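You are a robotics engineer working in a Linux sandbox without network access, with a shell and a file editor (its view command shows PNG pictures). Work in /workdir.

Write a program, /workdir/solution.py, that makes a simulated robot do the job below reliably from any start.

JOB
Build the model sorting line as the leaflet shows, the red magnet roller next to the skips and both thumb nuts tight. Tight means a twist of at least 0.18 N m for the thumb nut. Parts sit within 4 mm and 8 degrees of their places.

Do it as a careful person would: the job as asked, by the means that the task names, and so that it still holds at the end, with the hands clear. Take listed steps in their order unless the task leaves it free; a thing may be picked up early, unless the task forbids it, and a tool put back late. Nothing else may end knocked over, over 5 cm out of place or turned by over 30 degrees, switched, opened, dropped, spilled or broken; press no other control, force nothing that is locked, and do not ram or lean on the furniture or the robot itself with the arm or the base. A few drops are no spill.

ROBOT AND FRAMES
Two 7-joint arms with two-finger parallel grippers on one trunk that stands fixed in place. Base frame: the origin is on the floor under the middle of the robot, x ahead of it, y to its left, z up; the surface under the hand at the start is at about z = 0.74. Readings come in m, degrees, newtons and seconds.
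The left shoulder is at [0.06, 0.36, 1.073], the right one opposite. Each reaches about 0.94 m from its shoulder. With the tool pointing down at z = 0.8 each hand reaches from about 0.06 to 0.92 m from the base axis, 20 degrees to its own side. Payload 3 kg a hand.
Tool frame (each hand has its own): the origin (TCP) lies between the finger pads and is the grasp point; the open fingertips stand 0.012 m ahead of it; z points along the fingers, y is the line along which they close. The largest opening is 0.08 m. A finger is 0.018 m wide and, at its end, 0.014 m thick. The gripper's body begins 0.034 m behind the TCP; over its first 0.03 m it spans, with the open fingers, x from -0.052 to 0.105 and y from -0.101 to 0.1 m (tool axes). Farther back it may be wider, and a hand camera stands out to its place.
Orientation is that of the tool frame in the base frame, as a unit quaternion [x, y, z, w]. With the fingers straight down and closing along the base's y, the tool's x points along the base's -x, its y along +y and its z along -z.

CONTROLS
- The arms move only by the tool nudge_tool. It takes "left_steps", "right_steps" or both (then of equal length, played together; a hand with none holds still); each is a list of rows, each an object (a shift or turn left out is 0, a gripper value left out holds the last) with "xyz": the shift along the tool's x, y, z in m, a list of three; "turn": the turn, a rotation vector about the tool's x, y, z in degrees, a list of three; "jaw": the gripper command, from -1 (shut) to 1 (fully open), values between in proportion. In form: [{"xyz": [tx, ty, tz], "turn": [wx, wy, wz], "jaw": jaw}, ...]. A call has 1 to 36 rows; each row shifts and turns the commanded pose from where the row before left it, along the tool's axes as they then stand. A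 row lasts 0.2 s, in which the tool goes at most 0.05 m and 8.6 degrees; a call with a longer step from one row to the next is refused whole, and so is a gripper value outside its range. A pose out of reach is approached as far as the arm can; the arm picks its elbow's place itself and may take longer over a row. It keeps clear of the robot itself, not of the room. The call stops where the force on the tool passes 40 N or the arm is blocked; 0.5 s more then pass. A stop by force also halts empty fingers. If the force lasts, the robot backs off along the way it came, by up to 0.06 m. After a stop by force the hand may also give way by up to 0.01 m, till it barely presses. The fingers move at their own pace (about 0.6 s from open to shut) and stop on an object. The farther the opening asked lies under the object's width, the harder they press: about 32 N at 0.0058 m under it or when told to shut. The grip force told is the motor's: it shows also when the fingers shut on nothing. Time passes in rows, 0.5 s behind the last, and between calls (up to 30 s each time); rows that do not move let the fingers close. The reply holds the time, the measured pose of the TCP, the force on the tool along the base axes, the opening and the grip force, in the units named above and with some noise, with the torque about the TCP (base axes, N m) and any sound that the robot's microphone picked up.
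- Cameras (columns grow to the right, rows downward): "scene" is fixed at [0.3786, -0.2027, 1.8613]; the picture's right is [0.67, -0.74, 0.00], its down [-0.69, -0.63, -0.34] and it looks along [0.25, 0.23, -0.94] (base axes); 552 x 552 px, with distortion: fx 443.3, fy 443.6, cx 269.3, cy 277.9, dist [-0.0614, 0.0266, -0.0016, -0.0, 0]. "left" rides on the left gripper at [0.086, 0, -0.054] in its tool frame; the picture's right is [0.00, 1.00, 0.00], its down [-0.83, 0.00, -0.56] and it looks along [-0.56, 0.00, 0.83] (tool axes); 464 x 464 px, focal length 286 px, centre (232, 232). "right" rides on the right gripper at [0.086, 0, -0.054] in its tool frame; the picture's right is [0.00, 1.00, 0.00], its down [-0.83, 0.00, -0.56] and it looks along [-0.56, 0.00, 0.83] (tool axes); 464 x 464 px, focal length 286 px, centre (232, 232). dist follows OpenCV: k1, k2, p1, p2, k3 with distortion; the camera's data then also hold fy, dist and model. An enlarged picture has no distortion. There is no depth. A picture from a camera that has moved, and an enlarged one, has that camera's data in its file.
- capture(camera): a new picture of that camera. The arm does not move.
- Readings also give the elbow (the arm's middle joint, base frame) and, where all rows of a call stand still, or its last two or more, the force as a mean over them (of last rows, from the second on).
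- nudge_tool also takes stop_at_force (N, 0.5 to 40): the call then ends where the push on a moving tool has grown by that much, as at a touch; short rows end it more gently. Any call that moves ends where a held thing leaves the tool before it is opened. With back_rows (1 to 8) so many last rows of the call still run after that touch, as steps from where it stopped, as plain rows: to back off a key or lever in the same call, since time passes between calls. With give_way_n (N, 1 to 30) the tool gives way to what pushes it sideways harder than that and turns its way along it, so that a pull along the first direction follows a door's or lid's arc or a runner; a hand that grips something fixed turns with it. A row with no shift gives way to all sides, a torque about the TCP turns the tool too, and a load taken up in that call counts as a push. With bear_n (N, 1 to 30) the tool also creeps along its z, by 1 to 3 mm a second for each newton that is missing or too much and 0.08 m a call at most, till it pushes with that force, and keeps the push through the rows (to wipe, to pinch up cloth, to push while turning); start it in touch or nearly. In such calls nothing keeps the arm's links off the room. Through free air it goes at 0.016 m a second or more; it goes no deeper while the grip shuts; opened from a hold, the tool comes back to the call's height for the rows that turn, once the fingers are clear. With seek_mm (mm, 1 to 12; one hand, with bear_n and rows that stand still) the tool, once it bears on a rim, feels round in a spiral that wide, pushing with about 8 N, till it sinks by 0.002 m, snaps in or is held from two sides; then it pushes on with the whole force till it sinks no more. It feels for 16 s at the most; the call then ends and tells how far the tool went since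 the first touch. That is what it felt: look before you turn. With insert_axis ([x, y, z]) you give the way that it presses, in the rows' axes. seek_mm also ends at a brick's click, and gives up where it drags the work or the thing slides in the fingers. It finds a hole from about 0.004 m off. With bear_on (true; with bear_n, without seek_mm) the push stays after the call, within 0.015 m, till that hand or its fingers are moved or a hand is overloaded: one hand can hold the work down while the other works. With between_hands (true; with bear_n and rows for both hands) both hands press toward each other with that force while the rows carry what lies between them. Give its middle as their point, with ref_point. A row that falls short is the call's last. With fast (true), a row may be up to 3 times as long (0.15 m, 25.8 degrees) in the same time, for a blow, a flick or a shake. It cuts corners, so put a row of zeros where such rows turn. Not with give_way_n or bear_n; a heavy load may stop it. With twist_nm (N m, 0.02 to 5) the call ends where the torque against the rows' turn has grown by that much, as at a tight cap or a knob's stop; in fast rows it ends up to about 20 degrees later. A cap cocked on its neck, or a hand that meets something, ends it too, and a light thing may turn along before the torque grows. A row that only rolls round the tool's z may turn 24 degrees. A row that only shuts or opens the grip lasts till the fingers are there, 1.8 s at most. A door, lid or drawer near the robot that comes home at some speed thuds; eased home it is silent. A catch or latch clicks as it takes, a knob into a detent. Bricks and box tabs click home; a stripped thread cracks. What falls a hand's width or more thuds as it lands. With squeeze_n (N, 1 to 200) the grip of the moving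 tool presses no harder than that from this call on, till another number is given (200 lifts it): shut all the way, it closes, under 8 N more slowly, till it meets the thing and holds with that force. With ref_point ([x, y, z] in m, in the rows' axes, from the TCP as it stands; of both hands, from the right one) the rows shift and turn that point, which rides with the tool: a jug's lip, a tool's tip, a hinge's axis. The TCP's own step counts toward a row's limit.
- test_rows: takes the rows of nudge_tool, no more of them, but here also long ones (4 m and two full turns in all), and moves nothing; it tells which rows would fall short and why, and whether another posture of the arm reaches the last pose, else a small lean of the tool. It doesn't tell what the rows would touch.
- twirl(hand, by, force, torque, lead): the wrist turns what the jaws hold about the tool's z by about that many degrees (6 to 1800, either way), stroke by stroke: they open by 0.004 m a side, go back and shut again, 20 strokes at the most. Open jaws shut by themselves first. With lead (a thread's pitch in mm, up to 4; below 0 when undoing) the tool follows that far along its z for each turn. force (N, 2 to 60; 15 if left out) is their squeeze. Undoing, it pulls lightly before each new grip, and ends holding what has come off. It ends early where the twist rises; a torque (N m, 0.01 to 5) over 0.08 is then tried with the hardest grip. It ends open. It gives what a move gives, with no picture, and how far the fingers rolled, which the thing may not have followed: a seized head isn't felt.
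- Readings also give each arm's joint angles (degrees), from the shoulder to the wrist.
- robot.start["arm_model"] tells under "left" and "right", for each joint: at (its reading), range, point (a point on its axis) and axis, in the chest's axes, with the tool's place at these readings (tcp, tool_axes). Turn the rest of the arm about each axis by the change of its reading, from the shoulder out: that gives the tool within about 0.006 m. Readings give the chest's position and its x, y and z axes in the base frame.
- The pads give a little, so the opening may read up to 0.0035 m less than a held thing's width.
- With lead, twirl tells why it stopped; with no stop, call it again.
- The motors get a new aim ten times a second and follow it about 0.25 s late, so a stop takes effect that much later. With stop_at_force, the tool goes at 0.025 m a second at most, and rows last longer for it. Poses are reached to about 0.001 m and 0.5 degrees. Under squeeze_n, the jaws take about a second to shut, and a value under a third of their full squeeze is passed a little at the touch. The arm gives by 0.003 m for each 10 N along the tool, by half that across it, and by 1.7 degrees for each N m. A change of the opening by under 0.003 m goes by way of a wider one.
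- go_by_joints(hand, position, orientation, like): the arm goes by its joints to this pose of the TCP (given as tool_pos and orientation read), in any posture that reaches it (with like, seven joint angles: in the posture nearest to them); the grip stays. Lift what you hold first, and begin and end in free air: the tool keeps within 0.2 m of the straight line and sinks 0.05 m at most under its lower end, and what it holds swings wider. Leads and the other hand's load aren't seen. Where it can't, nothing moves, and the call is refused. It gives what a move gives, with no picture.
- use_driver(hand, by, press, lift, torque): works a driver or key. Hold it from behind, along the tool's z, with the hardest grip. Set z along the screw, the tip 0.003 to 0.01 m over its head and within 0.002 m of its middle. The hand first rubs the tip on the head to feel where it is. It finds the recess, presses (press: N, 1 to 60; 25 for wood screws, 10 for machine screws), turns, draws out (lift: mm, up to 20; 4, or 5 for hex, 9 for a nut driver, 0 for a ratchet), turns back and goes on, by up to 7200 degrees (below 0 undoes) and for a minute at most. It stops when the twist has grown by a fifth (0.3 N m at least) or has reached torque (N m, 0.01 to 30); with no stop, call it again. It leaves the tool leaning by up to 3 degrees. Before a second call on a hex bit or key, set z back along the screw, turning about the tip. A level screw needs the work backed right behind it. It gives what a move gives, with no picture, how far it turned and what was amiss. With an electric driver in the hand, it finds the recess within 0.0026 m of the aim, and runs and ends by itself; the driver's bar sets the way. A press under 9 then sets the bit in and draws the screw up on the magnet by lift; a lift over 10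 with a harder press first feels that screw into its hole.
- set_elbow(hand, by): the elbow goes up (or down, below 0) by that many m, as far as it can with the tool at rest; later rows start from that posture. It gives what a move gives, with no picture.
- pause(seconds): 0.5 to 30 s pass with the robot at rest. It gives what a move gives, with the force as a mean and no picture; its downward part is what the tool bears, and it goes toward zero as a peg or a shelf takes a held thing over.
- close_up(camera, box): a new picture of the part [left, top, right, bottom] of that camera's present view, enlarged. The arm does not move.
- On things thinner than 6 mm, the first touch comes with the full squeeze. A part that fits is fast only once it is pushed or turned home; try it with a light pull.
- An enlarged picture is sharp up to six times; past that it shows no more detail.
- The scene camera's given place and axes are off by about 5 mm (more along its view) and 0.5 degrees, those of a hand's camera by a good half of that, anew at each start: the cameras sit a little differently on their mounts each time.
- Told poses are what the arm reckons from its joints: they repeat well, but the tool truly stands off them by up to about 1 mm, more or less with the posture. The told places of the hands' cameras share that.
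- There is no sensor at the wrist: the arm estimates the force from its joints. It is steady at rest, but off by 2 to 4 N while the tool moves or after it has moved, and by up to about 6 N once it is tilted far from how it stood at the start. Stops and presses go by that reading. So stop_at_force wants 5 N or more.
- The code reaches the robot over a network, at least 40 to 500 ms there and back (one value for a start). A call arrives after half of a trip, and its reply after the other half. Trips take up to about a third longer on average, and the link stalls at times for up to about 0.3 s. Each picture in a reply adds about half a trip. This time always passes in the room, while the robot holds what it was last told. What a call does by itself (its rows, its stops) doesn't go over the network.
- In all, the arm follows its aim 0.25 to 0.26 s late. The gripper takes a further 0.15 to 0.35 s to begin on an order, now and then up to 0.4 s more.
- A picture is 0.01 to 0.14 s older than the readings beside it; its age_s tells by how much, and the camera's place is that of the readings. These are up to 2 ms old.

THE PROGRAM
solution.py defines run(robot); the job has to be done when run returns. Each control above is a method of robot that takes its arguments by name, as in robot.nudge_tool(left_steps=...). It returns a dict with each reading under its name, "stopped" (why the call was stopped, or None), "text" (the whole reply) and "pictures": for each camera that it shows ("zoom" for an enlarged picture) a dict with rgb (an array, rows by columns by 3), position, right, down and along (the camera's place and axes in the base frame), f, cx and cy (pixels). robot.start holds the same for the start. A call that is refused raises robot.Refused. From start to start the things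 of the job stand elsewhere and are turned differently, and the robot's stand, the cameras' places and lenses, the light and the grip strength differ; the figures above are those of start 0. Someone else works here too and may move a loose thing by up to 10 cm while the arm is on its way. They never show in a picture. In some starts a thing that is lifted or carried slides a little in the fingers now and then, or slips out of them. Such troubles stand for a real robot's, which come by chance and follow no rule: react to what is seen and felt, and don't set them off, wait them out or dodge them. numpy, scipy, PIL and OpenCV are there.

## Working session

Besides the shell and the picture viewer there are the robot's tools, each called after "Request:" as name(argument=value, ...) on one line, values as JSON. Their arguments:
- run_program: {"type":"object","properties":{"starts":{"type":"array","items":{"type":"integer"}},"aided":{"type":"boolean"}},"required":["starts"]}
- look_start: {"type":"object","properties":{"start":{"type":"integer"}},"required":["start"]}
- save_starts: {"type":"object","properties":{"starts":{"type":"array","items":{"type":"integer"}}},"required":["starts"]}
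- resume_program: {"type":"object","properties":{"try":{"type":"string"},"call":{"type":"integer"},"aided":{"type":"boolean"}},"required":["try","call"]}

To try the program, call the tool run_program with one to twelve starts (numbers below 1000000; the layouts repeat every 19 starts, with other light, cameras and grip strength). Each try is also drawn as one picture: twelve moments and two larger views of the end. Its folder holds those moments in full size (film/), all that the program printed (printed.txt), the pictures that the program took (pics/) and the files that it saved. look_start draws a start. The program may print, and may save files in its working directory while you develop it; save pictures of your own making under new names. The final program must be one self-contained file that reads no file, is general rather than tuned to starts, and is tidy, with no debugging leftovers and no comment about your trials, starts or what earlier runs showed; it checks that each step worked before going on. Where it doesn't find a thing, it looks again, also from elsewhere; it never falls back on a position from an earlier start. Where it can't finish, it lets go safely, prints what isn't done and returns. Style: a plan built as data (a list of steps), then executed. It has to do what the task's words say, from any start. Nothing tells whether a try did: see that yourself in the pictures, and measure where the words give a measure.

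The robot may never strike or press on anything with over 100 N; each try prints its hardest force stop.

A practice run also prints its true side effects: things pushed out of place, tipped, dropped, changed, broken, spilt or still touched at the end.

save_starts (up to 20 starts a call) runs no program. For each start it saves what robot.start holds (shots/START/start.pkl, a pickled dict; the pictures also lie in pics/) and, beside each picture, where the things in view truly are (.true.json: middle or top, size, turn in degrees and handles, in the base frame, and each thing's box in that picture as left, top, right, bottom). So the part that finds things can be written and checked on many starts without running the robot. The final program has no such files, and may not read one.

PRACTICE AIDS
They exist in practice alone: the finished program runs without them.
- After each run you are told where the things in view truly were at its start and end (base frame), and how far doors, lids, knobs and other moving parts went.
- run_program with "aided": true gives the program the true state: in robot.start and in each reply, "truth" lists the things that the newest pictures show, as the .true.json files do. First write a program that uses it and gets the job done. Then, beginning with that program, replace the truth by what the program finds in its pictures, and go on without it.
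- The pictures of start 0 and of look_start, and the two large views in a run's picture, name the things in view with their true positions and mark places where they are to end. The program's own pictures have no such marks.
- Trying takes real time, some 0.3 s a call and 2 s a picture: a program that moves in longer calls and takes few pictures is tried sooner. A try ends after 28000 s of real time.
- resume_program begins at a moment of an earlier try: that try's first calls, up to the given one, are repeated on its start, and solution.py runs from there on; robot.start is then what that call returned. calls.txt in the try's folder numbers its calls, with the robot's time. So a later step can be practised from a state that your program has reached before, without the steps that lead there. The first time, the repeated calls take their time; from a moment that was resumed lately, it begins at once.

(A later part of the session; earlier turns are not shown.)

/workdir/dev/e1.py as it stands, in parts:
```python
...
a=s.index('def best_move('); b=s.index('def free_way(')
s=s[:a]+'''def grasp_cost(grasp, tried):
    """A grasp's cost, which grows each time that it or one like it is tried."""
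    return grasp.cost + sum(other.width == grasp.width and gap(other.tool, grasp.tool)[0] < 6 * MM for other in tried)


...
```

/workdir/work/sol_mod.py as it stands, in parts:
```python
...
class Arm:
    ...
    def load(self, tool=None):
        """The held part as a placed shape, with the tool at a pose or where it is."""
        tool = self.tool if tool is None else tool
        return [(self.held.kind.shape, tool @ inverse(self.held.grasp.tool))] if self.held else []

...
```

Request:
run_program(starts=[153,154,156,158,160,161,163,164,165,167,168,170])

```text
start 153: the program ran to its end; ended at 1337 s after 471 calls; force stops 0; side effects: none; picture: runs/035_start153/film.png
truly, at the start (base frame, m): side frame middle [0.722, 0.375, 0.779], turned -90.0 degrees; pillar middle [0.765, -0.21, 0.79], turned -90.0 degrees; green skip middle [0.68, -0.135, 0.768], turned -90.0 degrees; side frame middle [0.778, 0.375, 0.779], turned -90.0 degrees; pillar middle [0.765, -0.27, 0.79], turned -90.0 degrees; yellow skip middle [0.68, -0.21, 0.768], turned -90.0 degrees; roller middle [0.625, 0.454, 0.762], turned -90.0 degrees; roller middle [0.625, 0.374, 0.762], turned -90.0 degrees; roller middle [0.625, 0.334, 0.762], turned -90.0 degrees; roller middle [0.625, 0.294, 0.762], turned -90.0 degrees; magnet roller middle [0.625, 0.414, 0.762], turned -90.0 degrees; feed chute middle [0.602, -0.136, 0.798], turned 70.0 degrees; camera bridge middle [0.832, -0.294, 0.755], turned -173.0 degrees; thumb nut middle [0.513, -0.178, 0.756], turned -88.0 degrees; thumb nut middle [0.61, -0.237, 0.756], turned 32.0 degrees; sorting line base middle [0.6, 0.083, 0.809], turned -90.0 degrees
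truly, at the end (base frame, m): side frame middle [0.634, 0.089, 0.782], turned -90.0 degrees; pillar middle [0.657, 0.107, 0.806], turned -84.0 degrees; green skip middle [0.568, -0.044, 0.774], turned -90.0 degrees; side frame middle [0.566, 0.089, 0.782], turned 90.0 degrees; pillar middle [0.544, 0.106, 0.806], turned 25.0 degrees; yellow skip middle [0.633, -0.043, 0.774], turned 90.0 degrees; roller middle [0.6, 0.053, 0.802], turned -91.0 degrees; roller middle [0.6, 0.161, 0.802], turned -90.0 degrees; roller middle [0.6, 0.124, 0.802], turned -90.0 degrees; roller middle [0.6, 0.089, 0.802], turned -89.0 degrees; magnet roller middle [0.601, 0.018, 0.802], turned -90.0 degrees; feed chute middle [0.6, 0.209, 0.804], turned -90.0 degrees; camera bridge middle [0.6, 0.106, 0.859], turned -90.0 degrees; thumb nut middle [0.656, 0.107, 0.865], turned -125.0 degrees; thumb nut middle [0.544, 0.107, 0.865], turned -6.0 degrees; orange t-shirt middle [0.604, 0.657, 0.77], its own corners (two of the hem, then the upper outer ends) [[0.636, 0.668, 0.748], [0.61, 0.675, 0.741], [0.546, 0.743, 0.741], [0.631, 0.557, 0.742]], the middle of its top edge [0.56, 0.64, 0.742], 22% lying open
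Setback: the feed chute was in the way
Setback: the pillar slipped out of the fingers
Setback: the pillar slipped out of the fingers
Setback: the camera bridge slipped out of the fingers
Setback: the camera bridge could not go in as it was held

start 154: the program ran to its end; ended at 1144 s after 426 calls; force stops 0; side effects: none; picture: runs/035_start154/film.png
truly, at the start (base frame, m): side frame middle [0.772, 0.275, 0.779], turned -90.0 degrees; pillar middle [0.815, -0.31, 0.79], turned -90.0 degrees; green skip middle [0.73, -0.235, 0.768], turned -90.0 degrees; side frame middle [0.828, 0.275, 0.779], turned -90.0 degrees; pillar middle [0.815, -0.37, 0.79], turned -90.0 degrees; yellow skip middle [0.708, -0.31, 0.768], turned -61.0 degrees; roller middle [0.675, 0.355, 0.762], turned -90.0 degrees; roller middle [0.675, 0.275, 0.762], turned -90.0 degrees; roller middle [0.675, 0.235, 0.762], turned -90.0 degrees; roller middle [0.675, 0.195, 0.762], turned -90.0 degrees; magnet roller middle [0.675, 0.315, 0.762], turned -90.0 degrees; feed chute middle [0.905, -0.325, 0.79], turned -85.0 degrees; camera bridge middle [0.601, -0.386, 0.764], turned -95.0 degrees; thumb nut middle [0.561, -0.214, 0.756], turned -144.0 degrees; thumb nut middle [0.613, -0.333, 0.756], turned 58.0 degrees; sorting line base middle [0.65, -0.017, 0.809], turned -90.0 degrees
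truly, at the end (base frame, m): side frame middle [0.616, -0.012, 0.782], turned -90.0 degrees; pillar middle [0.595, 0.007, 0.806], turned -85.0 degrees; green skip middle [0.617, -0.144, 0.774], turned -90.0 degrees; side frame middle [0.684, -0.011, 0.782], turned -90.0 degrees; pillar middle [0.706, 0.006, 0.806], turned -58.0 degrees; yellow skip middle [0.683, -0.143, 0.774], turned -90.0 degrees; roller middle [0.65, -0.047, 0.802], turned -90.0 degrees; roller middle [0.649, 0.061, 0.802], turned -90.0 degrees; roller middle [0.65, 0.024, 0.802], turned -90.0 degrees; roller middle [0.651, -0.012, 0.802], turned -90.0 degrees; magnet roller middle [0.65, -0.084, 0.802], turned -90.0 degrees; feed chute middle [0.65, 0.109, 0.804], turned -90.0 degrees; camera bridge middle [0.65, 0.006, 0.859], turned -90.0 degrees; thumb nut middle [0.594, 0.007, 0.865], turned 174.0 degrees; thumb nut middle [0.706, 0.007, 0.865], turned 31.0 degrees; orange t-shirt middle [0.654, 0.557, 0.77], its own corners (two of the hem, then the upper outer ends) [[0.686, 0.568, 0.748], [0.66, 0.575, 0.741], [0.596, 0.643, 0.741], [0.681, 0.457, 0.742]], the middle of its top edge [0.61, 0.54, 0.742], 22% lying open
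Setback: the pillar was in the way

start 156: the program ran to its end; ended at 968 s after 410 calls; force stops 0; side effects: none; picture: runs/035_start156/film.png
truly, at the start (base frame, m): side frame middle [0.772, 0.275, 0.779], turned -90.0 degrees; pillar middle [0.815, -0.31, 0.79], turned -90.0 degrees; green skip middle [0.73, -0.235, 0.768], turned -90.0 degrees; side frame middle [0.828, 0.275, 0.779], turned -90.0 degrees; pillar middle [0.815, -0.37, 0.79], turned -90.0 degrees; yellow skip middle [0.75, -0.328, 0.768], turned -95.0 degrees; roller middle [0.675, 0.355, 0.762], turned -90.0 degrees; roller middle [0.675, 0.275, 0.762], turned -90.0 degrees; roller middle [0.675, 0.235, 0.762], turned -90.0 degrees; roller middle [0.675, 0.195, 0.762], turned -90.0 degrees; magnet roller middle [0.675, 0.315, 0.762], turned -90.0 degrees; feed chute middle [0.83, -0.12, 0.798], turned -78.0 degrees; camera bridge middle [0.593, -0.336, 0.763], turned 13.0 degrees; thumb nut middle [0.65, -0.235, 0.756], turned -90.0 degrees; thumb nut middle [0.65, -0.305, 0.756], turned -90.0 degrees; sorting line base middle [0.65, -0.017, 0.809], turned -90.0 degrees
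truly, at the end (base frame, m): side frame middle [0.683, -0.011, 0.782], turned -90.0 degrees; pillar middle [0.593, 0.007, 0.806], turned -73.0 degrees; green skip middle [0.617, -0.144, 0.774], turned -90.0 degrees; side frame middle [0.615, -0.011, 0.782], turned 90.0 degrees; pillar middle [0.705, 0.007, 0.806], turned -68.0 degrees; yellow skip middle [0.682, -0.143, 0.774], turned 90.0 degrees; roller middle [0.65, -0.048, 0.802], turned -90.0 degrees; roller middle [0.649, 0.06, 0.802], turned -90.0 degrees; roller middle [0.649, 0.024, 0.802], turned -90.0 degrees; roller middle [0.65, -0.012, 0.802], turned -90.0 degrees; magnet roller middle [0.649, -0.084, 0.802], turned -90.0 degrees; feed chute middle [0.649, 0.109, 0.804], turned -90.0 degrees; camera bridge middle [0.649, 0.006, 0.859], turned -90.0 degrees; thumb nut middle [0.593, 0.007, 0.865], turned -153.0 degrees; thumb nut middle [0.705, 0.007, 0.865], turned -122.0 degrees; orange t-shirt middle [0.654, 0.557, 0.77], its own corners (two of the hem, then the upper outer ends) [[0.686, 0.568, 0.748], [0.66, 0.575, 0.741], [0.596, 0.643, 0.741], [0.681, 0.457, 0.742]], the middle of its top edge [0.61, 0.54, 0.742], 22% lying open

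start 158: the program ran to its end; ended at 1021 s after 406 calls; force stops 0; side effects: none; picture: runs/035_start158/film.png
truly, at the start (base frame, m): side frame middle [0.722, 0.225, 0.779], turned -90.0 degrees; pillar middle [0.765, -0.36, 0.79], turned -90.0 degrees; green skip middle [0.68, -0.285, 0.768], turned -90.0 degrees; side frame middle [0.778, 0.225, 0.779], turned -90.0 degrees; pillar middle [0.765, -0.42, 0.79], turned -90.0 degrees; yellow skip middle [0.641, -0.366, 0.768], turned 10.0 degrees; roller middle [0.625, 0.304, 0.762], turned -90.0 degrees; roller middle [0.625, 0.224, 0.762], turned -90.0 degrees; roller middle [0.625, 0.184, 0.762], turned -90.0 degrees; roller middle [0.625, 0.144, 0.762], turned -90.0 degrees; magnet roller middle [0.625, 0.264, 0.762], turned -90.0 degrees; feed chute middle [0.835, -0.446, 0.79], turned 6.0 degrees; camera bridge middle [0.645, -0.427, 0.767], turned -90.0 degrees; thumb nut middle [0.546, -0.336, 0.756], turned -14.0 degrees; thumb nut middle [0.524, -0.396, 0.756], turned -20.0 degrees; orange t-shirt middle [0.604, 0.507, 0.77], its own corners (two of the hem, then the upper outer ends) [[0.636, 0.518, 0.748], [0.61, 0.525, 0.741], [0.546, 0.593, 0.741], [0.631, 0.407, 0.742]], the middle of its top edge [0.56, 0.49, 0.742], 22% lying open
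truly, at the end (base frame, m): side frame middle [0.566, -0.062, 0.782], turned -90.0 degrees; pillar middle [0.655, -0.043, 0.806], turned -75.0 degrees; green skip middle [0.567, -0.194, 0.774], turned -90.0 degrees; side frame middle [0.633, -0.062, 0.782], turned -90.0 degrees; pillar middle [0.544, -0.044, 0.806], turned -65.0 degrees; yellow skip middle [0.633, -0.194, 0.774], turned 90.0 degrees; roller middle [0.6, -0.098, 0.802], turned -90.0 degrees; roller middle [0.599, 0.01, 0.802], turned -90.0 degrees; roller middle [0.599, -0.026, 0.802], turned -90.0 degrees; roller middle [0.6, -0.061, 0.802], turned -90.0 degrees; magnet roller middle [0.6, -0.133, 0.802], turned -90.0 degrees; feed chute middle [0.6, 0.059, 0.804], turned -90.0 degrees; camera bridge middle [0.6, -0.044, 0.859], turned -90.0 degrees; thumb nut middle [0.543, -0.043, 0.865], turned -37.0 degrees; thumb nut middle [0.655, -0.043, 0.865], turned -35.0 degrees; orange t-shirt middle [0.604, 0.507, 0.77], its own corners (two of the hem, then the upper outer ends) [[0.636, 0.518, 0.748], [0.61, 0.525, 0.741], [0.546, 0.593, 0.741], [0.631, 0.407, 0.742]], the middle of its top edge [0.56, 0.49, 0.742], 22% lying open

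start 160: the program ran to its end; ended at 1026 s after 406 calls; force stops 0; side effects: none; picture: runs/035_start160/film.png
truly, at the start (base frame, m): side frame middle [0.722, 0.325, 0.779], turned -90.0 degrees; pillar middle [0.765, -0.26, 0.79], turned -90.0 degrees; green skip middle [0.68, -0.185, 0.768], turned -90.0 degrees; side frame middle [0.778, 0.325, 0.779], turned -90.0 degrees; pillar middle [0.765, -0.32, 0.79], turned -90.0 degrees; yellow skip middle [0.659, -0.266, 0.768], turned 28.0 degrees; roller middle [0.625, 0.404, 0.762], turned -90.0 degrees; roller middle [0.625, 0.324, 0.762], turned -90.0 degrees; roller middle [0.625, 0.284, 0.762], turned -90.0 degrees; roller middle [0.625, 0.244, 0.762], turned -90.0 degrees; magnet roller middle [0.625, 0.364, 0.762], turned -90.0 degrees; feed chute middle [0.606, -0.166, 0.798], turned -3.0 degrees; camera bridge middle [0.645, -0.327, 0.767], turned -90.0 degrees; thumb nut middle [0.538, -0.17, 0.756], turned -177.0 degrees; thumb nut middle [0.574, -0.228, 0.756], turned -118.0 degrees; sorting line base middle [0.6, 0.033, 0.809], turned -90.0 degrees
truly, at the end (base frame, m): side frame middle [0.567, 0.039, 0.782], turned -90.0 degrees; pillar middle [0.545, 0.056, 0.806], turned -81.0 degrees; green skip middle [0.568, -0.094, 0.774], turned -90.0 degrees; side frame middle [0.635, 0.039, 0.782], turned -90.0 degrees; pillar middle [0.656, 0.057, 0.806], turned -71.0 degrees; yellow skip middle [0.634, -0.094, 0.774], turned 90.0 degrees; roller middle [0.602, 0.002, 0.802], turned -90.0 degrees; roller middle [0.6, 0.11, 0.802], turned -90.0 degrees; roller middle [0.601, 0.075, 0.802], turned -90.0 degrees; roller middle [0.601, 0.039, 0.802], turned -90.0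 degrees; magnet roller middle [0.6, -0.033, 0.802], turned -90.0 degrees; feed chute middle [0.6, 0.159, 0.804], turned -90.0 degrees; camera bridge middle [0.601, 0.057, 0.859], turned -90.0 degrees; thumb nut middle [0.657, 0.057, 0.865], turned 149.0 degrees; thumb nut middle [0.545, 0.057, 0.865], turned -144.0 degrees; orange t-shirt middle [0.604, 0.607, 0.77], its own corners (two of the hem, then the upper outer ends) [[0.636, 0.618, 0.748], [0.61, 0.625, 0.741], [0.546, 0.693, 0.741], [0.631, 0.507, 0.742]], the middle of its top edge [0.56, 0.59, 0.742], 22% lying open
Setback: the feed chute was in the way

start 161: the program ran to its end; ended at 1006 s after 398 calls; force stops 0; side effects: none; picture: runs/035_start161/film.png
truly, at the start (base frame, m): side frame middle [0.772, 0.325, 0.779], turned -90.0 degrees; pillar middle [0.815, -0.26, 0.79], turned -90.0 degrees; green skip middle [0.712, -0.186, 0.768], turned -112.0 degrees; side frame middle [0.828, 0.325, 0.779], turned -90.0 degrees; pillar middle [0.815, -0.32, 0.79], turned -90.0 degrees; yellow skip middle [0.73, -0.26, 0.768], turned -90.0 degrees; roller middle [0.675, 0.405, 0.762], turned -90.0 degrees; roller middle [0.675, 0.325, 0.762], turned -90.0 degrees; roller middle [0.675, 0.285, 0.762], turned -90.0 degrees; roller middle [0.675, 0.245, 0.762], turned -90.0 degrees; magnet roller middle [0.675, 0.365, 0.762], turned -90.0 degrees; feed chute middle [0.903, -0.262, 0.79], turned 121.0 degrees; camera bridge middle [0.695, -0.327, 0.767], turned -90.0 degrees; thumb nut middle [0.585, -0.156, 0.756], turned 61.0 degrees; thumb nut middle [0.574, -0.212, 0.756], turned 159.0 degrees; sorting line base middle [0.65, 0.033, 0.809], turned -90.0 degrees
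truly, at the end (base frame, m): side frame middle [0.684, 0.039, 0.782], turned -90.0 degrees; pillar middle [0.705, 0.057, 0.806], turned -88.0 degrees; green skip middle [0.617, -0.093, 0.774], turned -90.0 degrees; side frame middle [0.616, 0.038, 0.782], turned 90.0 degrees; pillar middle [0.593, 0.056, 0.806], turned -66.0 degrees; yellow skip middle [0.683, -0.093, 0.774], turned -90.0 degrees; roller middle [0.65, 0.003, 0.802], turned -90.0 degrees; roller middle [0.649, 0.111, 0.802], turned -90.0 degrees; roller middle [0.65, 0.074, 0.802], turned -90.0 degrees; roller middle [0.65, 0.038, 0.802], turned -90.0 degrees; magnet roller middle [0.65, -0.034, 0.802], turned -90.0 degrees; feed chute middle [0.649, 0.159, 0.804], turned -90.0 degrees; camera bridge middle [0.65, 0.057, 0.859], turned -90.0 degrees; thumb nut middle [0.593, 0.057, 0.865], turned -6.0 degrees; thumb nut middle [0.705, 0.057, 0.865], turned 118.0 degrees; orange t-shirt middle [0.654, 0.607, 0.77], its own corners (two of the hem, then the upper outer ends) [[0.686, 0.618, 0.748], [0.66, 0.625, 0.741], [0.595, 0.693, 0.741], [0.681, 0.507, 0.742]], the middle of its top edge [0.61, 0.59, 0.742], 22% lying open

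start 163: the program ran to its end; ended at 1113 s after 427 calls; force stops 0; side effects: none; picture: runs/035_start163/film.png
truly, at the start (base frame, m): side frame middle [0.822, 0.225, 0.779], turned -90.0 degrees; pillar middle [0.865, -0.36, 0.79], turned -90.0 degrees; green skip middle [0.78, -0.285, 0.768], turned -90.0 degrees; side frame middle [0.878, 0.225, 0.779], turned -90.0 degrees; pillar middle [0.865, -0.42, 0.79], turned -90.0 degrees; yellow skip middle [0.768, -0.371, 0.768], turned -161.0 degrees; roller middle [0.725, 0.305, 0.762], turned -90.0 degrees; roller middle [0.725, 0.225, 0.762], turned -90.0 degrees; roller middle [0.725, 0.185, 0.762], turned -90.0 degrees; roller middle [0.725, 0.145, 0.762], turned -90.0 degrees; magnet roller middle [0.725, 0.265, 0.762], turned -90.0 degrees; feed chute middle [0.835, -0.148, 0.798], turned -63.0 degrees; camera bridge middle [0.913, -0.502, 0.756], turned 63.0 degrees; thumb nut middle [0.63, -0.279, 0.756], turned 28.0 degrees; thumb nut middle [0.6, -0.351, 0.751], turned -62.0 degrees; sorting line base middle [0.7, -0.067, 0.809], turned -90.0 degrees
truly, at the end (base frame, m): side frame middle [0.734, -0.06, 0.782], turned -90.0 degrees; pillar middle [0.756, -0.042, 0.806], turned -148.0 degrees; green skip middle [0.667, -0.192, 0.774], turned -90.0 degrees; side frame middle [0.666, -0.061, 0.782], turned 90.0 degrees; pillar middle [0.644, -0.043, 0.806], turned -125.0 degrees; yellow skip middle [0.733, -0.192, 0.774], turned -90.0 degrees; roller middle [0.7, -0.097, 0.802], turned -90.0 degrees; roller middle [0.699, 0.012, 0.802], turned -90.0 degrees; roller middle [0.7, -0.025, 0.802], turned -89.0 degrees; roller middle [0.7, -0.061, 0.802], turned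 -90.0 degrees; magnet roller middle [0.7, -0.132, 0.802], turned -90.0 degrees; feed chute middle [0.7, 0.059, 0.804], turned -90.0 degrees; camera bridge middle [0.7, -0.042, 0.859], turned 90.0 degrees; thumb nut middle [0.756, -0.042, 0.865], turned 0.0 degrees; thumb nut middle [0.644, -0.042, 0.865], turned -98.0 degrees; orange t-shirt middle [0.704, 0.507, 0.77], its own corners (two of the hem, then the upper outer ends) [[0.736, 0.518, 0.748], [0.71, 0.525, 0.741], [0.646, 0.593, 0.741], [0.731, 0.407, 0.742]], the middle of its top edge [0.66, 0.49, 0.742], 22% lying open
Setback: the fingers did not close on the part
Setback: the thumb nut is not where it was

start 164: the program ran to its end; ended at 1047 s after 420 calls; force stops 0; side effects: none; picture: runs/035_start164/film.png
truly, at the start (base frame, m): side frame middle [0.722, 0.375, 0.779], turned -90.0 degrees; pillar middle [0.765, -0.21, 0.79], turned -90.0 degrees; green skip middle [0.674, -0.119, 0.768], turned -77.0 degrees; side frame middle [0.778, 0.375, 0.779], turned -90.0 degrees; pillar middle [0.765, -0.27, 0.79], turned -90.0 degrees; yellow skip middle [0.65, -0.239, 0.768], turned -107.0 degrees; roller middle [0.625, 0.454, 0.762], turned -90.0 degrees; roller middle [0.625, 0.374, 0.762], turned -90.0 degrees; roller middle [0.625, 0.334, 0.762], turned -90.0 degrees; roller middle [0.625, 0.294, 0.762], turned -90.0 degrees; magnet roller middle [0.625, 0.414, 0.762], turned -90.0 degrees; feed chute middle [0.739, 0.036, 0.798], turned 25.0 degrees; camera bridge middle [0.664, -0.346, 0.753], turned -85.0 degrees; thumb nut middle [0.53, -0.13, 0.756], turned -161.0 degrees; thumb nut middle [0.526, -0.23, 0.756], turned -153.0 degrees; orange t-shirt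 middle [0.604, 0.657, 0.77], its own corners (two of the hem, then the upper outer ends) [[0.636, 0.668, 0.748], [0.61, 0.675, 0.741], [0.546, 0.743, 0.741], [0.631, 0.557, 0.742]], the middle of its top edge [0.56, 0.64, 0.742], 22% lying open
truly, at the end (base frame, m): side frame middle [0.634, 0.089, 0.782], turned 90.0 degrees; pillar middle [0.655, 0.107, 0.806], turned -81.0 degrees; green skip middle [0.568, -0.043, 0.774], turned -90.0 degrees; side frame middle [0.566, 0.089, 0.782], turned 90.0 degrees; pillar middle [0.544, 0.107, 0.806], turned -71.0 degrees; yellow skip middle [0.634, -0.043, 0.774], turned -90.0 degrees; roller middle [0.599, 0.052, 0.802], turned -90.0 degrees; roller middle [0.6, 0.161, 0.802], turned -90.0 degrees; roller middle [0.6, 0.124, 0.802], turned -90.0 degrees; roller middle [0.601, 0.088, 0.802], turned -90.0 degrees; magnet roller middle [0.6, 0.017, 0.802], turned -89.0 degrees; feed chute middle [0.6, 0.209, 0.804], turned -90.0 degrees; camera bridge middle [0.6, 0.107, 0.859], turned -90.0 degrees; thumb nut middle [0.656, 0.107, 0.865], turned -154.0 degrees; thumb nut middle [0.544, 0.107, 0.865], turned -152.0 degrees; orange t-shirt middle [0.604, 0.657, 0.77], its own corners (two of the hem, then the upper outer ends) [[0.636, 0.668, 0.748], [0.61, 0.675, 0.741], [0.546, 0.743, 0.741], [0.631, 0.557, 0.742]], the middle of its top edge [0.56, 0.64, 0.742], 22% lying open
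Setback: the thumb nut slipped out of the fingers

start 165: the program ran to its end; ended at 1053 s after 413 calls; force stops 0; side effects: none; picture: runs/035_start165/film.png
truly, at the start (base frame, m): side frame middle [0.772, 0.225, 0.779], turned -90.0 degrees; pillar middle [0.815, -0.36, 0.79], turned -90.0 degrees; green skip middle [0.73, -0.285, 0.768], turned -90.0 degrees; side frame middle [0.828, 0.225, 0.779], turned -90.0 degrees; pillar middle [0.815, -0.42, 0.79], turned -90.0 degrees; yellow skip middle [0.704, -0.351, 0.768], turned -7.0 degrees; roller middle [0.675, 0.305, 0.762], turned -90.0 degrees; roller middle [0.675, 0.225, 0.762], turned -90.0 degrees; roller middle [0.675, 0.185, 0.762], turned -90.0 degrees; roller middle [0.675, 0.145, 0.762], turned -90.0 degrees; magnet roller middle [0.675, 0.265, 0.762], turned -90.0 degrees; feed chute middle [0.828, -0.186, 0.798], turned -98.0 degrees; camera bridge middle [0.879, -0.422, 0.756], turned 10.0 degrees; thumb nut middle [0.551, -0.265, 0.749], turned -79.0 degrees; thumb nut middle [0.551, -0.367, 0.749], turned 9.0 degrees; orange t-shirt middle [0.654, 0.507, 0.77], its own corners (two of the hem, then the upper outer ends) [[0.686, 0.518, 0.748], [0.66, 0.525, 0.741], [0.596, 0.593, 0.741], [0.681, 0.407, 0.742]], the middle of its top edge [0.61, 0.49, 0.742], 22% lying open
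truly, at the end (base frame, m): side frame middle [0.615, -0.061, 0.782], turned -90.0 degrees; pillar middle [0.593, -0.043, 0.806], turned -75.0 degrees; green skip middle [0.617, -0.194, 0.774], turned 90.0 degrees; side frame middle [0.683, -0.061, 0.782], turned -90.0 degrees; pillar middle [0.705, -0.043, 0.806], turned -80.0 degrees; yellow skip middle [0.682, -0.193, 0.774], turned 90.0 degrees; roller middle [0.65, -0.098, 0.802], turned -90.0 degrees; roller middle [0.65, 0.01, 0.802], turned -90.0 degrees; roller middle [0.65, -0.026, 0.802], turned -90.0 degrees; roller middle [0.65, -0.062, 0.802], turned -90.0 degrees; magnet roller middle [0.649, -0.133, 0.802], turned -90.0 degrees; feed chute middle [0.649, 0.059, 0.804], turned -90.0 degrees; camera bridge middle [0.649, -0.043, 0.859], turned 90.0 degrees; thumb nut middle [0.705, -0.043, 0.865], turned -89.0 degrees; thumb nut middle [0.593, -0.043, 0.865], turned -4.0 degrees; orange t-shirt middle [0.654, 0.507, 0.77], its own corners (two of the hem, then the upper outer ends) [[0.686, 0.518, 0.748], [0.66, 0.525, 0.741], [0.596, 0.593, 0.741], [0.681, 0.407, 0.742]], the middle of its top edge [0.61, 0.49, 0.742], 22% lying open
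Setback: the camera bridge is not where it was

start 167: the program ran to its end; ended at 1055 s after 417 calls; force stops 0; side effects: none; picture: runs/035_start167/film.png
truly, at the start (base frame, m): side frame middle [0.722, 0.375, 0.779], turned -90.0 degrees; pillar middle [0.765, -0.21, 0.79], turned -90.0 degrees; green skip middle [0.68, -0.135, 0.768], turned -90.0 degrees; side frame middle [0.778, 0.375, 0.779], turned -90.0 degrees; pillar middle [0.765, -0.27, 0.79], turned -90.0 degrees; yellow skip middle [0.701, -0.231, 0.768], turned -16.0 degrees; roller middle [0.625, 0.454, 0.762], turned -90.0 degrees; roller middle [0.625, 0.374, 0.762], turned -90.0 degrees; roller middle [0.625, 0.334, 0.762], turned -90.0 degrees; roller middle [0.625, 0.294, 0.762], turned -90.0 degrees; magnet roller middle [0.625, 0.414, 0.762], turned -90.0 degrees; feed chute middle [0.859, -0.224, 0.79], turned -118.0 degrees; camera bridge middle [0.811, -0.347, 0.755], turned 121.0 degrees; thumb nut middle [0.6, -0.135, 0.756], turned -90.0 degrees; thumb nut middle [0.542, -0.234, 0.756], turned 14.0 degrees; sorting line base middle [0.6, 0.083, 0.809], turned -90.0 degrees
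truly, at the end (base frame, m): side frame middle [0.566, 0.089, 0.782], turned -90.0 degrees; pillar middle [0.543, 0.107, 0.806], turned -81.0 degrees; green skip middle [0.567, -0.044, 0.774], turned -90.0 degrees; side frame middle [0.634, 0.089, 0.782], turned -90.0 degrees; pillar middle [0.655, 0.107, 0.806], turned -74.0 degrees; yellow skip middle [0.632, -0.042, 0.774], turned 90.0 degrees; roller middle [0.6, 0.053, 0.802], turned -90.0 degrees; roller middle [0.599, 0.161, 0.802], turned -90.0 degrees; roller middle [0.599, 0.125, 0.802], turned -90.0 degrees; roller middle [0.599, 0.089, 0.802], turned -90.0 degrees; magnet roller middle [0.6, 0.017, 0.802], turned -90.0 degrees; feed chute middle [0.599, 0.209, 0.804], turned -90.0 degrees; camera bridge middle [0.599, 0.108, 0.859], turned 90.0 degrees; thumb nut middle [0.543, 0.107, 0.865], turned -96.0 degrees; thumb nut middle [0.655, 0.107, 0.865], turned -1.0 degrees; orange t-shirt middle [0.604, 0.657, 0.77], its own corners (two of the hem, then the upper outer ends) [[0.636, 0.668, 0.748], [0.61, 0.675, 0.741], [0.546, 0.743, 0.741], [0.631, 0.557, 0.742]], the middle of its top edge [0.56, 0.64, 0.742], 22% lying open

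start 168: the program ran to its end; ended at 1112 s after 413 calls; force stops 0; side effects: none; picture: runs/035_start168/film.png
truly, at the start (base frame, m): side frame middle [0.772, 0.375, 0.779], turned -90.0 degrees; pillar middle [0.815, -0.21, 0.79], turned -90.0 degrees; green skip middle [0.77, -0.038, 0.768], turned 172.0 degrees; side frame middle [0.828, 0.375, 0.779], turned -90.0 degrees; pillar middle [0.815, -0.27, 0.79], turned -90.0 degrees; yellow skip middle [0.73, -0.21, 0.768], turned -90.0 degrees; roller middle [0.675, 0.455, 0.762], turned -90.0 degrees; roller middle [0.675, 0.375, 0.762], turned -90.0 degrees; roller middle [0.675, 0.335, 0.762], turned -90.0 degrees; roller middle [0.675, 0.295, 0.762], turned -90.0 degrees; magnet roller middle [0.675, 0.415, 0.762], turned -90.0 degrees; feed chute middle [0.882, -0.267, 0.79], turned -109.0 degrees; camera bridge middle [0.717, -0.296, 0.767], turned 70.0 degrees; thumb nut middle [0.618, -0.13, 0.756], turned 149.0 degrees; thumb nut middle [0.669, -0.208, 0.756], turned -90.0 degrees; red napkin middle [0.684, -0.449, 0.752], its own corners [[0.716, -0.476, 0.741], [0.672, -0.523, 0.761], [0.632, -0.486, 0.752], [0.76, -0.369, 0.741]], 33% lying open
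truly, at the end (base frame, m): side frame middle [0.615, 0.089, 0.782], turned -90.0 degrees; pillar middle [0.594, 0.107, 0.806], turned -82.0 degrees; green skip middle [0.617, -0.043, 0.774], turned -90.0 degrees; side frame middle [0.683, 0.089, 0.782], turned -90.0 degrees; pillar middle [0.706, 0.107, 0.806], turned -37.0 degrees; yellow skip middle [0.682, -0.044, 0.774], turned -90.0 degrees; roller middle [0.649, 0.053, 0.802], turned -90.0 degrees; roller middle [0.65, 0.161, 0.802], turned -89.0 degrees; roller middle [0.65, 0.124, 0.802], turned -90.0 degrees; roller middle [0.649, 0.089, 0.802], turned -90.0 degrees; magnet roller middle [0.649, 0.017, 0.802], turned -90.0 degrees; feed chute middle [0.649, 0.209, 0.804], turned -90.0 degrees; camera bridge middle [0.65, 0.107, 0.859], turned 90.0 degrees; thumb nut middle [0.705, 0.107, 0.865], turned 133.0 degrees; thumb nut middle [0.593, 0.107, 0.865], turned -136.0 degrees; orange t-shirt middle [0.654, 0.657, 0.77], its own corners (two of the hem, then the upper outer ends) [[0.686, 0.668, 0.748], [0.66, 0.675, 0.741], [0.595, 0.743, 0.741], [0.681, 0.557, 0.742]], the middle of its top edge [0.61, 0.64, 0.742], 22% lying open
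Setback: the green skip is not where it was

start 170: the program ran to its end; ended at 1185 s after 428 calls; force stops 0; side effects: none; picture: runs/035_start170/film.png
truly, at the start (base frame, m): side frame middle [0.722, 0.225, 0.779], turned -90.0 degrees; pillar middle [0.765, -0.36, 0.79], turned -90.0 degrees; green skip middle [0.728, -0.184, 0.768], turned -148.0 degrees; side frame middle [0.778, 0.225, 0.779], turned -90.0 degrees; pillar middle [0.765, -0.42, 0.79], turned -90.0 degrees; yellow skip middle [0.68, -0.36, 0.768], turned -90.0 degrees; roller middle [0.625, 0.305, 0.762], turned -90.0 degrees; roller middle [0.625, 0.225, 0.762], turned -90.0 degrees; roller middle [0.625, 0.185, 0.762], turned -90.0 degrees; roller middle [0.625, 0.145, 0.762], turned -90.0 degrees; magnet roller middle [0.625, 0.265, 0.762], turned -90.0 degrees; feed chute middle [0.645, -0.281, 0.798], turned -56.0 degrees; camera bridge middle [0.547, -0.479, 0.755], turned -96.0 degrees; thumb nut middle [0.561, -0.292, 0.756], turned -76.0 degrees; thumb nut middle [0.6, -0.355, 0.756], turned -90.0 degrees; orange t-shirt middle [0.604, 0.507, 0.77], its own corners (two of the hem, then the upper outer ends) [[0.636, 0.518, 0.748], [0.61, 0.525, 0.741], [0.546, 0.593, 0.741], [0.631, 0.407, 0.742]], the middle of its top edge [0.56, 0.49, 0.742], 22% lying open
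truly, at the end (base frame, m): side frame middle [0.566, -0.062, 0.782], turned -90.0 degrees; pillar middle [0.656, -0.044, 0.806], turned -69.0 degrees; green skip middle [0.568, -0.194, 0.774], turned 90.0 degrees; side frame middle [0.634, -0.062, 0.782], turned -90.0 degrees; pillar middle [0.544, -0.044, 0.806], turned -70.0 degrees; yellow skip middle [0.634, -0.194, 0.774], turned -90.0 degrees; roller middle [0.6, -0.099, 0.802], turned -90.0 degrees; roller middle [0.599, 0.01, 0.802], turned -90.0 degrees; roller middle [0.6, -0.027, 0.802], turned -90.0 degrees; roller middle [0.6, -0.063, 0.802], turned -90.0 degrees; magnet roller middle [0.6, -0.134, 0.802], turned -90.0 degrees; feed chute middle [0.599, 0.058, 0.804], turned -90.0 degrees; camera bridge middle [0.6, -0.044, 0.859], turned -90.0 degrees; thumb nut middle [0.543, -0.044, 0.865], turned -116.0 degrees; thumb nut middle [0.655, -0.044, 0.865], turned -123.0 degrees; orange t-shirt middle [0.604, 0.507, 0.77], its own corners (two of the hem, then the upper outer ends) [[0.636, 0.518, 0.748], [0.61, 0.525, 0.741], [0.546, 0.593, 0.741], [0.631, 0.407, 0.742]], the middle of its top edge [0.56, 0.49, 0.742], 22% lying open
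Setback: the pillar was in the way
```

```bash
cd /workdir; grep -h "reply twirl" runs/035_start153/log.txt | cut -c1-420; for f in runs/035_*/log.txt; do echo "$f twirl $(grep -c 'reply twirl' $f) asked $(grep -c 'torque asked' $f) press $(grep -c ' press ' $f) unwind $(grep -c UNWIND $f) $(grep END $f)"; done; grep -B7 -A12 "did not close" runs/035_start163/log.txt | cut -c1-200; grep -A30 "bridge slipped" runs/035_start153/log.txt | cut -c1-200
```

```text
[444]   reply twirl {'hand': 'right', 'by': 1800, 'lead': 1.0, 'torque': 0.35, 'force': 60} | None | fingers rolled: 950.0 strokes: 6
[445]   reply twirl {'hand': 'right', 'by': 1719.7760002033738, 'lead': 1.0, 'torque': 0.35, 'force': 60} | None | fingers rolled: 900.0 strokes: 6
[446]   reply twirl {'hand': 'right', 'by': 819.7760002033738, 'lead': 1.0, 'torque': 0.35, 'force': 60} | the twist at the wrist rose to the torque asked for | fingers rolled: 315.0 strokes: 4 stopped: the twist at the wrist rose to the torque asked for
[447]   reply twirl {'hand': 'right', 'by': 180.0, 'lead': 1.0, 'torque': 0.28, 'force': 60} | the twist at the wrist rose to the torque asked for | fingers rolled: 1.0 strokes: 2 stopped: the twist at the wrist rose to the torque asked for
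[462]   reply twirl {'hand': 'right', 'by': 1800, 'lead': 1.0, 'torque': 0.35, 'force': 60} | None | fingers rolled: 970.0 strokes: 6
[463]   reply twirl {'hand': 'right', 'by': 1800, 'lead': 1.0, 'torque': 0.35, 'force': 60} | None | fingers rolled: 900.0 strokes: 6
[464]   reply twirl {'hand': 'right', 'by': 902.0, 'lead': 1.0, 'torque': 0.35, 'force': 60} | the twist at the wrist rose to the torque asked for | fingers rolled: 264.0 strokes: 4 stopped: the twist at the wrist rose to the torque asked for
[465]   reply twirl {'hand': 'right', 'by': 180.0, 'lead': 1.0, 'torque': 0.28, 'force': 60} | the twist at the wrist rose to the torque asked for | fingers rolled: 1.0 strokes: 2 stopped: the twist at the wrist rose to the torque asked for
runs/035_start153/log.txt twirl 8 asked 4 press 8 unwind 1 [471] END todo 0 sim 1336.8 cpu 114 real 2658
runs/035_start154/log.txt twirl 8 asked 4 press 4 unwind 0 [426] END todo 0 sim 1143.6 cpu 106 real 2321
runs/035_start156/log.txt twirl 8 asked 4 press 4 unwind 0 [410] END todo 0 sim 968.3 cpu 102 real 2125
runs/035_start158/log.txt twirl 8 asked 4 press 4 unwind 0 [406] END todo 0 sim 1020.6 cpu 102 real 2093
runs/035_start160/log.txt twirl 8 asked 4 press 4 unwind 0 [406] END todo 0 sim 1026.1 cpu 101 real 2187
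runs/035_start161/log.txt twirl 8 asked 4 press 0 unwind 0 [398] END todo 0 sim 1005.9 cpu 100 real 2107
runs/035_start163/log.txt twirl 8 asked 4 press 2 unwind 0 [427] END todo 0 sim 1113.3 cpu 106 real 2265
runs/035_start164/log.txt twirl 8 asked 4 press 2 unwind 0 [420] END todo 0 sim 1046.6 cpu 102 real 2216
runs/035_start165/log.txt twirl 8 asked 4 press 4 unwind 0 [413] END todo 0 sim 1053.3 cpu 108 real 2244
runs/035_start167/log.txt twirl 8 asked 4 press 3 unwind 0 [417] END todo 0 sim 1055.2 cpu 98 real 2187
runs/035_start168/log.txt twirl 8 asked 4 press 0 unwind 0 [413] END todo 0 sim 1111.5 cpu 96 real 2090
runs/035_start170/log.txt twirl 8 asked 4 press 1 unwind 0 [428] END todo 0 sim 1184.6 cpu 107 real 2278
[327]   glide off [ 0.07 -0.1   0.09] [ 0.1  -0.37 -0.29] dF [0.6 0.  2.1] 
[328]   glide off [0.44 0.06 2.09] [0.1  0.21 0.08] dF [-1.5  0.7  2.5] 
[333] sight camera bridge off [ 0.38 -0.08  0.29] 1.1 support 0.81
[333] TAKE right thumb nut [ -70.08 -211.35   -6.39] grasp [ 0.   0.  16.5] x [-0.97 -0.26  0.  ] z [ 0.  0. -1.] cost 0.3 cpu 93 real 1061 sim 601.8
[336] examine thumb nut off [ 0.02 -0.55 -0.73] 0.1 support 1.0
[339]   glide off [ 0.63  0.37 -0.76] [ 0.21 -0.25 -0.04] dF [-0.8 -2.4 -0.3] 
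[340]   shut moved [ 0.14 -0.01 -0.    0.    0.    0.  ] F [ 0.8 -1.9  0.6] opening 0.0
[343] SETBACK the fingers did not close on the part
[343] TAKE right thumb nut [ -70.05 -211.91   -6.99] grasp [ 0.   0.  16.5] x [-0.97 -0.26  0.  ] z [ 0.  0. -1.] cost 1.1 cpu 94 real 1087 sim 623.6
[346] scan right 2.5s 2 pics +thumb nut [ -44.74 -308.47   -6.73] tilt 0
[346] SETBACK the thumb nut is not where it was
[346] TAKE right thumb nut [ -44.74 -308.47   -6.73] grasp [ 0.   0.  16.5] x [-0.97 -0.26  0.  ] z [ 0.  0. -1.] cost 2.1 cpu 97 real 1097 sim 626.5
[349] examine thumb nut off [ 0.42  0.1  -0.17] 0.1 support 1.0
[352]   glide off [0.26 0.42 0.28] [ 0.2  -0.19 -0.03] dF [-0.2 -0.1 -1.9] 
[353]   shut moved [0.08 0.12 0.1  0.   0.   0.  ] F [ 0.6 -0.4  1. ] opening 0.028
[356] held thumb nut change(tool) [-0.28 -0.05  0.07 -0.49  0.82 -0.15] support 1.0 opening 0.028
[359] held thumb nut change(tool) [ 0.09 -0.01 -0.09 -0.05  0.19 -0.14] support 0.93 opening 0.028
[360] base [ 0.3  -0.76  0.25  0.01  0.11 -0.02] support 0.9
[362]   move 1 calls off [-0.87  0.21  0.23] [-0.1   0.14 -0.27]
[363]   glide off [0.12 0.27 1.53] [-0.1   0.14 -0.27] dF [ 2.  -0.6  2.2] 
[349] SETBACK the camera bridge slipped out of the fingers
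[352] scan right 4.4s 2 pics +camera bridge [  89.44 -157.26    2.01] tilt 116
[352] TAKE right camera bridge [  89.44 -157.26    2.01] grasp [58.  6.  4.] x [-1.  0.  0.] z [ 0. -1.  0.] cost 1.9 cpu 98 real 1360 sim 741.4
[355] examine camera bridge off [-0.03 -0.1   0.03] 0.1 support 0.65
[358]   glide off [-0.33  0.63 -0.44] [ 0.36 -0.21 -0.07] dF [ 1.5 -1.1 -0.4] 
[359]   shut moved [ 0.1  -0.24 -0.32 -0.46  0.21  0.14] F [ 0.1 -0.1 -0.8] opening 0.0078
[361] held camera bridge change(tool) [ 0.22  0.04 -1.2   0.37 -0.19  0.08] support 0.93 opening 0.0078
[363] held camera bridge change(tool) [-0.04 -0.14 -0.05  0.1  -0.13  0.14] support 0.95 opening 0.0078
[369]   glide off [-0.87  0.34 -0.08] [-0.09  0.25  0.03] dF [0.2 0.1 0.2] 
[370]   shut moved [-0.    0.07 -0.07  0.    0.    0.  ] F [-0.6 -0.8 -0.4] opening 0.0249
[373] SETBACK the camera bridge could not go in as it was held
[374]   cramped right [-144.3, 40.0, 120.7, 148.5, -38.7, 60.7, -50.7] [ 0.42 -0.53  1.01] [ 0.01  0.01 -1.  ]
[376] held camera bridge change(tool) [-0.99  0.4   0.22  1.44  0.04  1.19] support 0.85 opening 0.0249
[377] base [-0.85  0.41 -0.27  0.1   0.17  0.24] support 0.91
[379]   move 1 calls off [ 0.85 -0.14 -0.21] [ 0.33 -0.06  0.  ]
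[380]   glide off [-0.45 -0.83 -0.11] [-0.26 -0.06  0.02] dF [ 0.7  0.5 -0.4] 
[381]   glide off [-0.35  0.36  0.39] [0.33 0.05 0.  ] dF [-0.7 -2.1 -0.2] 
[382]   glide off [ 0.63 -0.13  2.19] [-0.26  0.05  0.02] dF [-0.3  0.7  5.1] 
[387] sight camera bridge off [0.79 0.31 0.31] 1.3 support 0.91
[387] TAKE right thumb nut [ -85.87 -261.24   -6.6 ] grasp [ 0.   0.  16.5] x [-0.97 -0.26  0.  ] z [ 0.  0. -1.] cost 0.1 cpu 104 real 1501 sim 821.5
[388]   cramped left [113.4, 28.4, -138.8, 150.3, 22.9, 53.8, -97.8] [0.42 0.53 1.01] [ 0.  0. -1.]
[388] UNWIND right [-144.3, 40.0, 120.7, 148.5, -38.7, 60.7, -50.7] [ 0.42 -0.53  1.01]
[390]   unwound [-6.6, -27.5, -17.5, 145.5, -9.1, 61.0, -72.7] [-0. -0.  0.] 0.0199
[393] examine thumb nut off [-0.05 -0.21 -0.78] 0.2 support 0.99
[396]   glide off [0.47 0.24 0.32] [0.54 0.08 0.  ] dF [-0.6 -2.   1.9] 
[397]   shut moved [0. 0. 0. 0. 0. 0.] F [0.3 0.9 0.5] opening 0.0294
[400] held thumb nut change(tool) [0.13 0.05 0.17 0.47 0.56 0.06] support 0.85 opening 0.0294
[403] held thumb nut change(tool) [ 0.12  0.01 -0.1   0.07  0.23  0.05] support 0.77 opening 0.0294
[404] base [-0.38  1.13 -0.03 -0.1  -0.03 -0.05] support 0.87
[406]   move 1 calls off [-0.32  0.14  0.12] [-0.14  0.01 -0.23]
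[407]   glide off [ 0.28 -0.36  1.62] [-0.14  0.01 -0.23] dF [-3.5 -0.7  4.7] 
```

View /workdir/runs/035_start153/film.png

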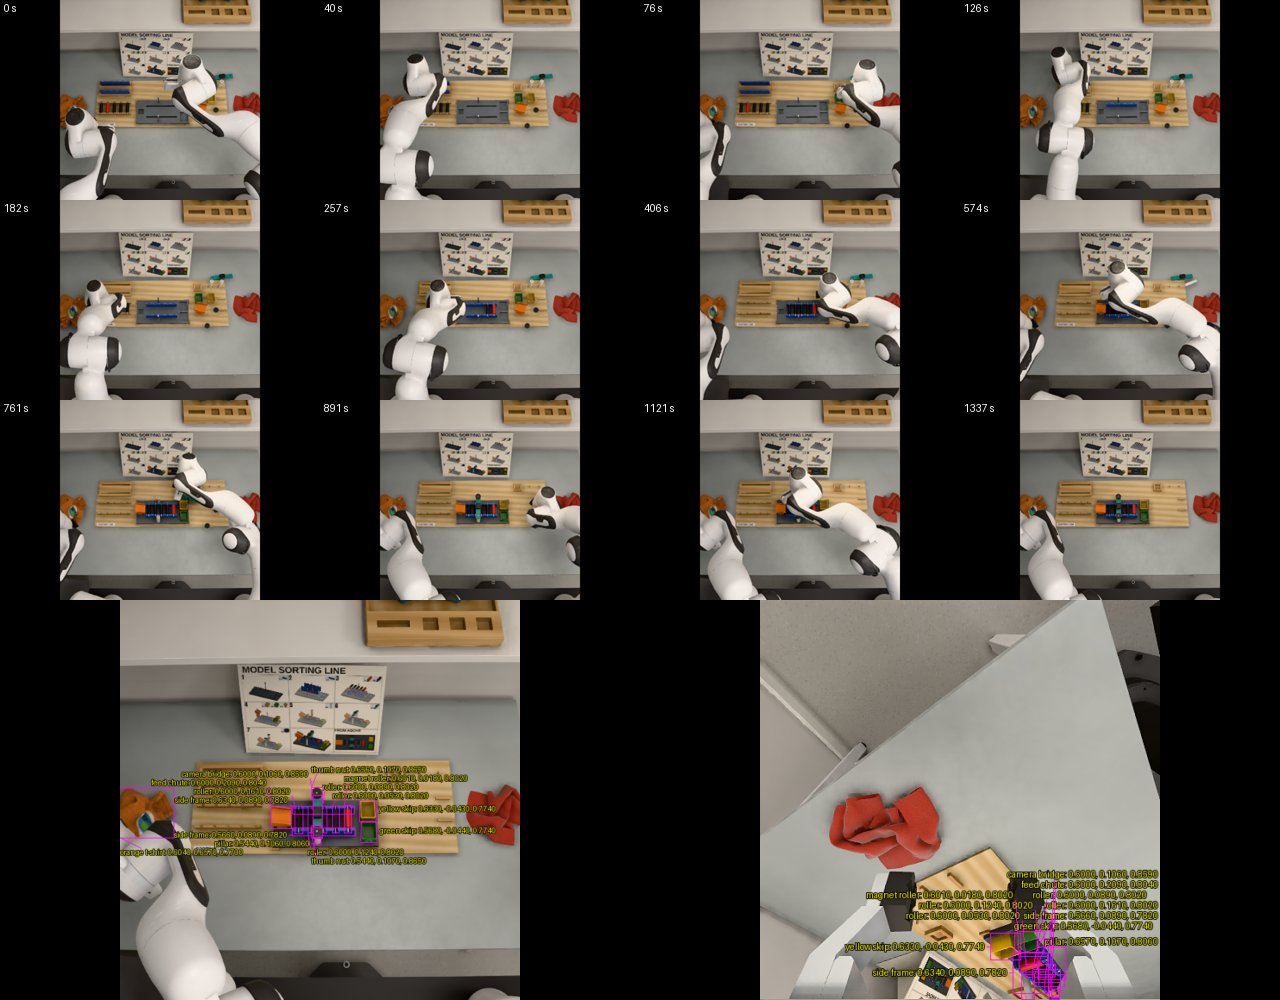

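```bash
cd /workdir; python3 - <<'E'
import glob,pickle,cv2,numpy as np
ims=[]
for d in ('153','156','164','170','168','165'):
    fs=[]
    for f in sorted(glob.glob(f'runs/035_start{d}/dbg/*.pkl')):
        if any(k in f for k in ('examine','held')):
            p=pickle.load(open(f,'rb'))
            if 'skip' in p.get('kind',''): fs.append((f,p))
    for f,p in [x for x in fs if 'examine' in x[0]][:2]+[x for x in fs if 'held' in x[0]][-1:]:
        ims.append(cv2.resize(np.asarray(p['pic']['rgb'])[::-1,::-1,::-1],(250,250),interpolation=cv2.INTER_AREA))
cv2.imwrite('work/a.png',np.vstack([np.hstack(ims[i:i+6]) for i in range(0,18,6)]))
E
ls runs/035_start153/dbg/*leaflet*; ls pics work | head -60
```

```text
runs/035_start153/dbg/003_19_leaflet.jpg
runs/035_start153/dbg/003_19_leaflet.pkl
pics:

work:
a.png
b.png
layouts.pkl
scenes0.png
scenes1.png
scenes2.png
scenes3.png
sol_mod.py
src_022
src_023
src_029
src_031
src_034
states.pkl
survey.pkl
```

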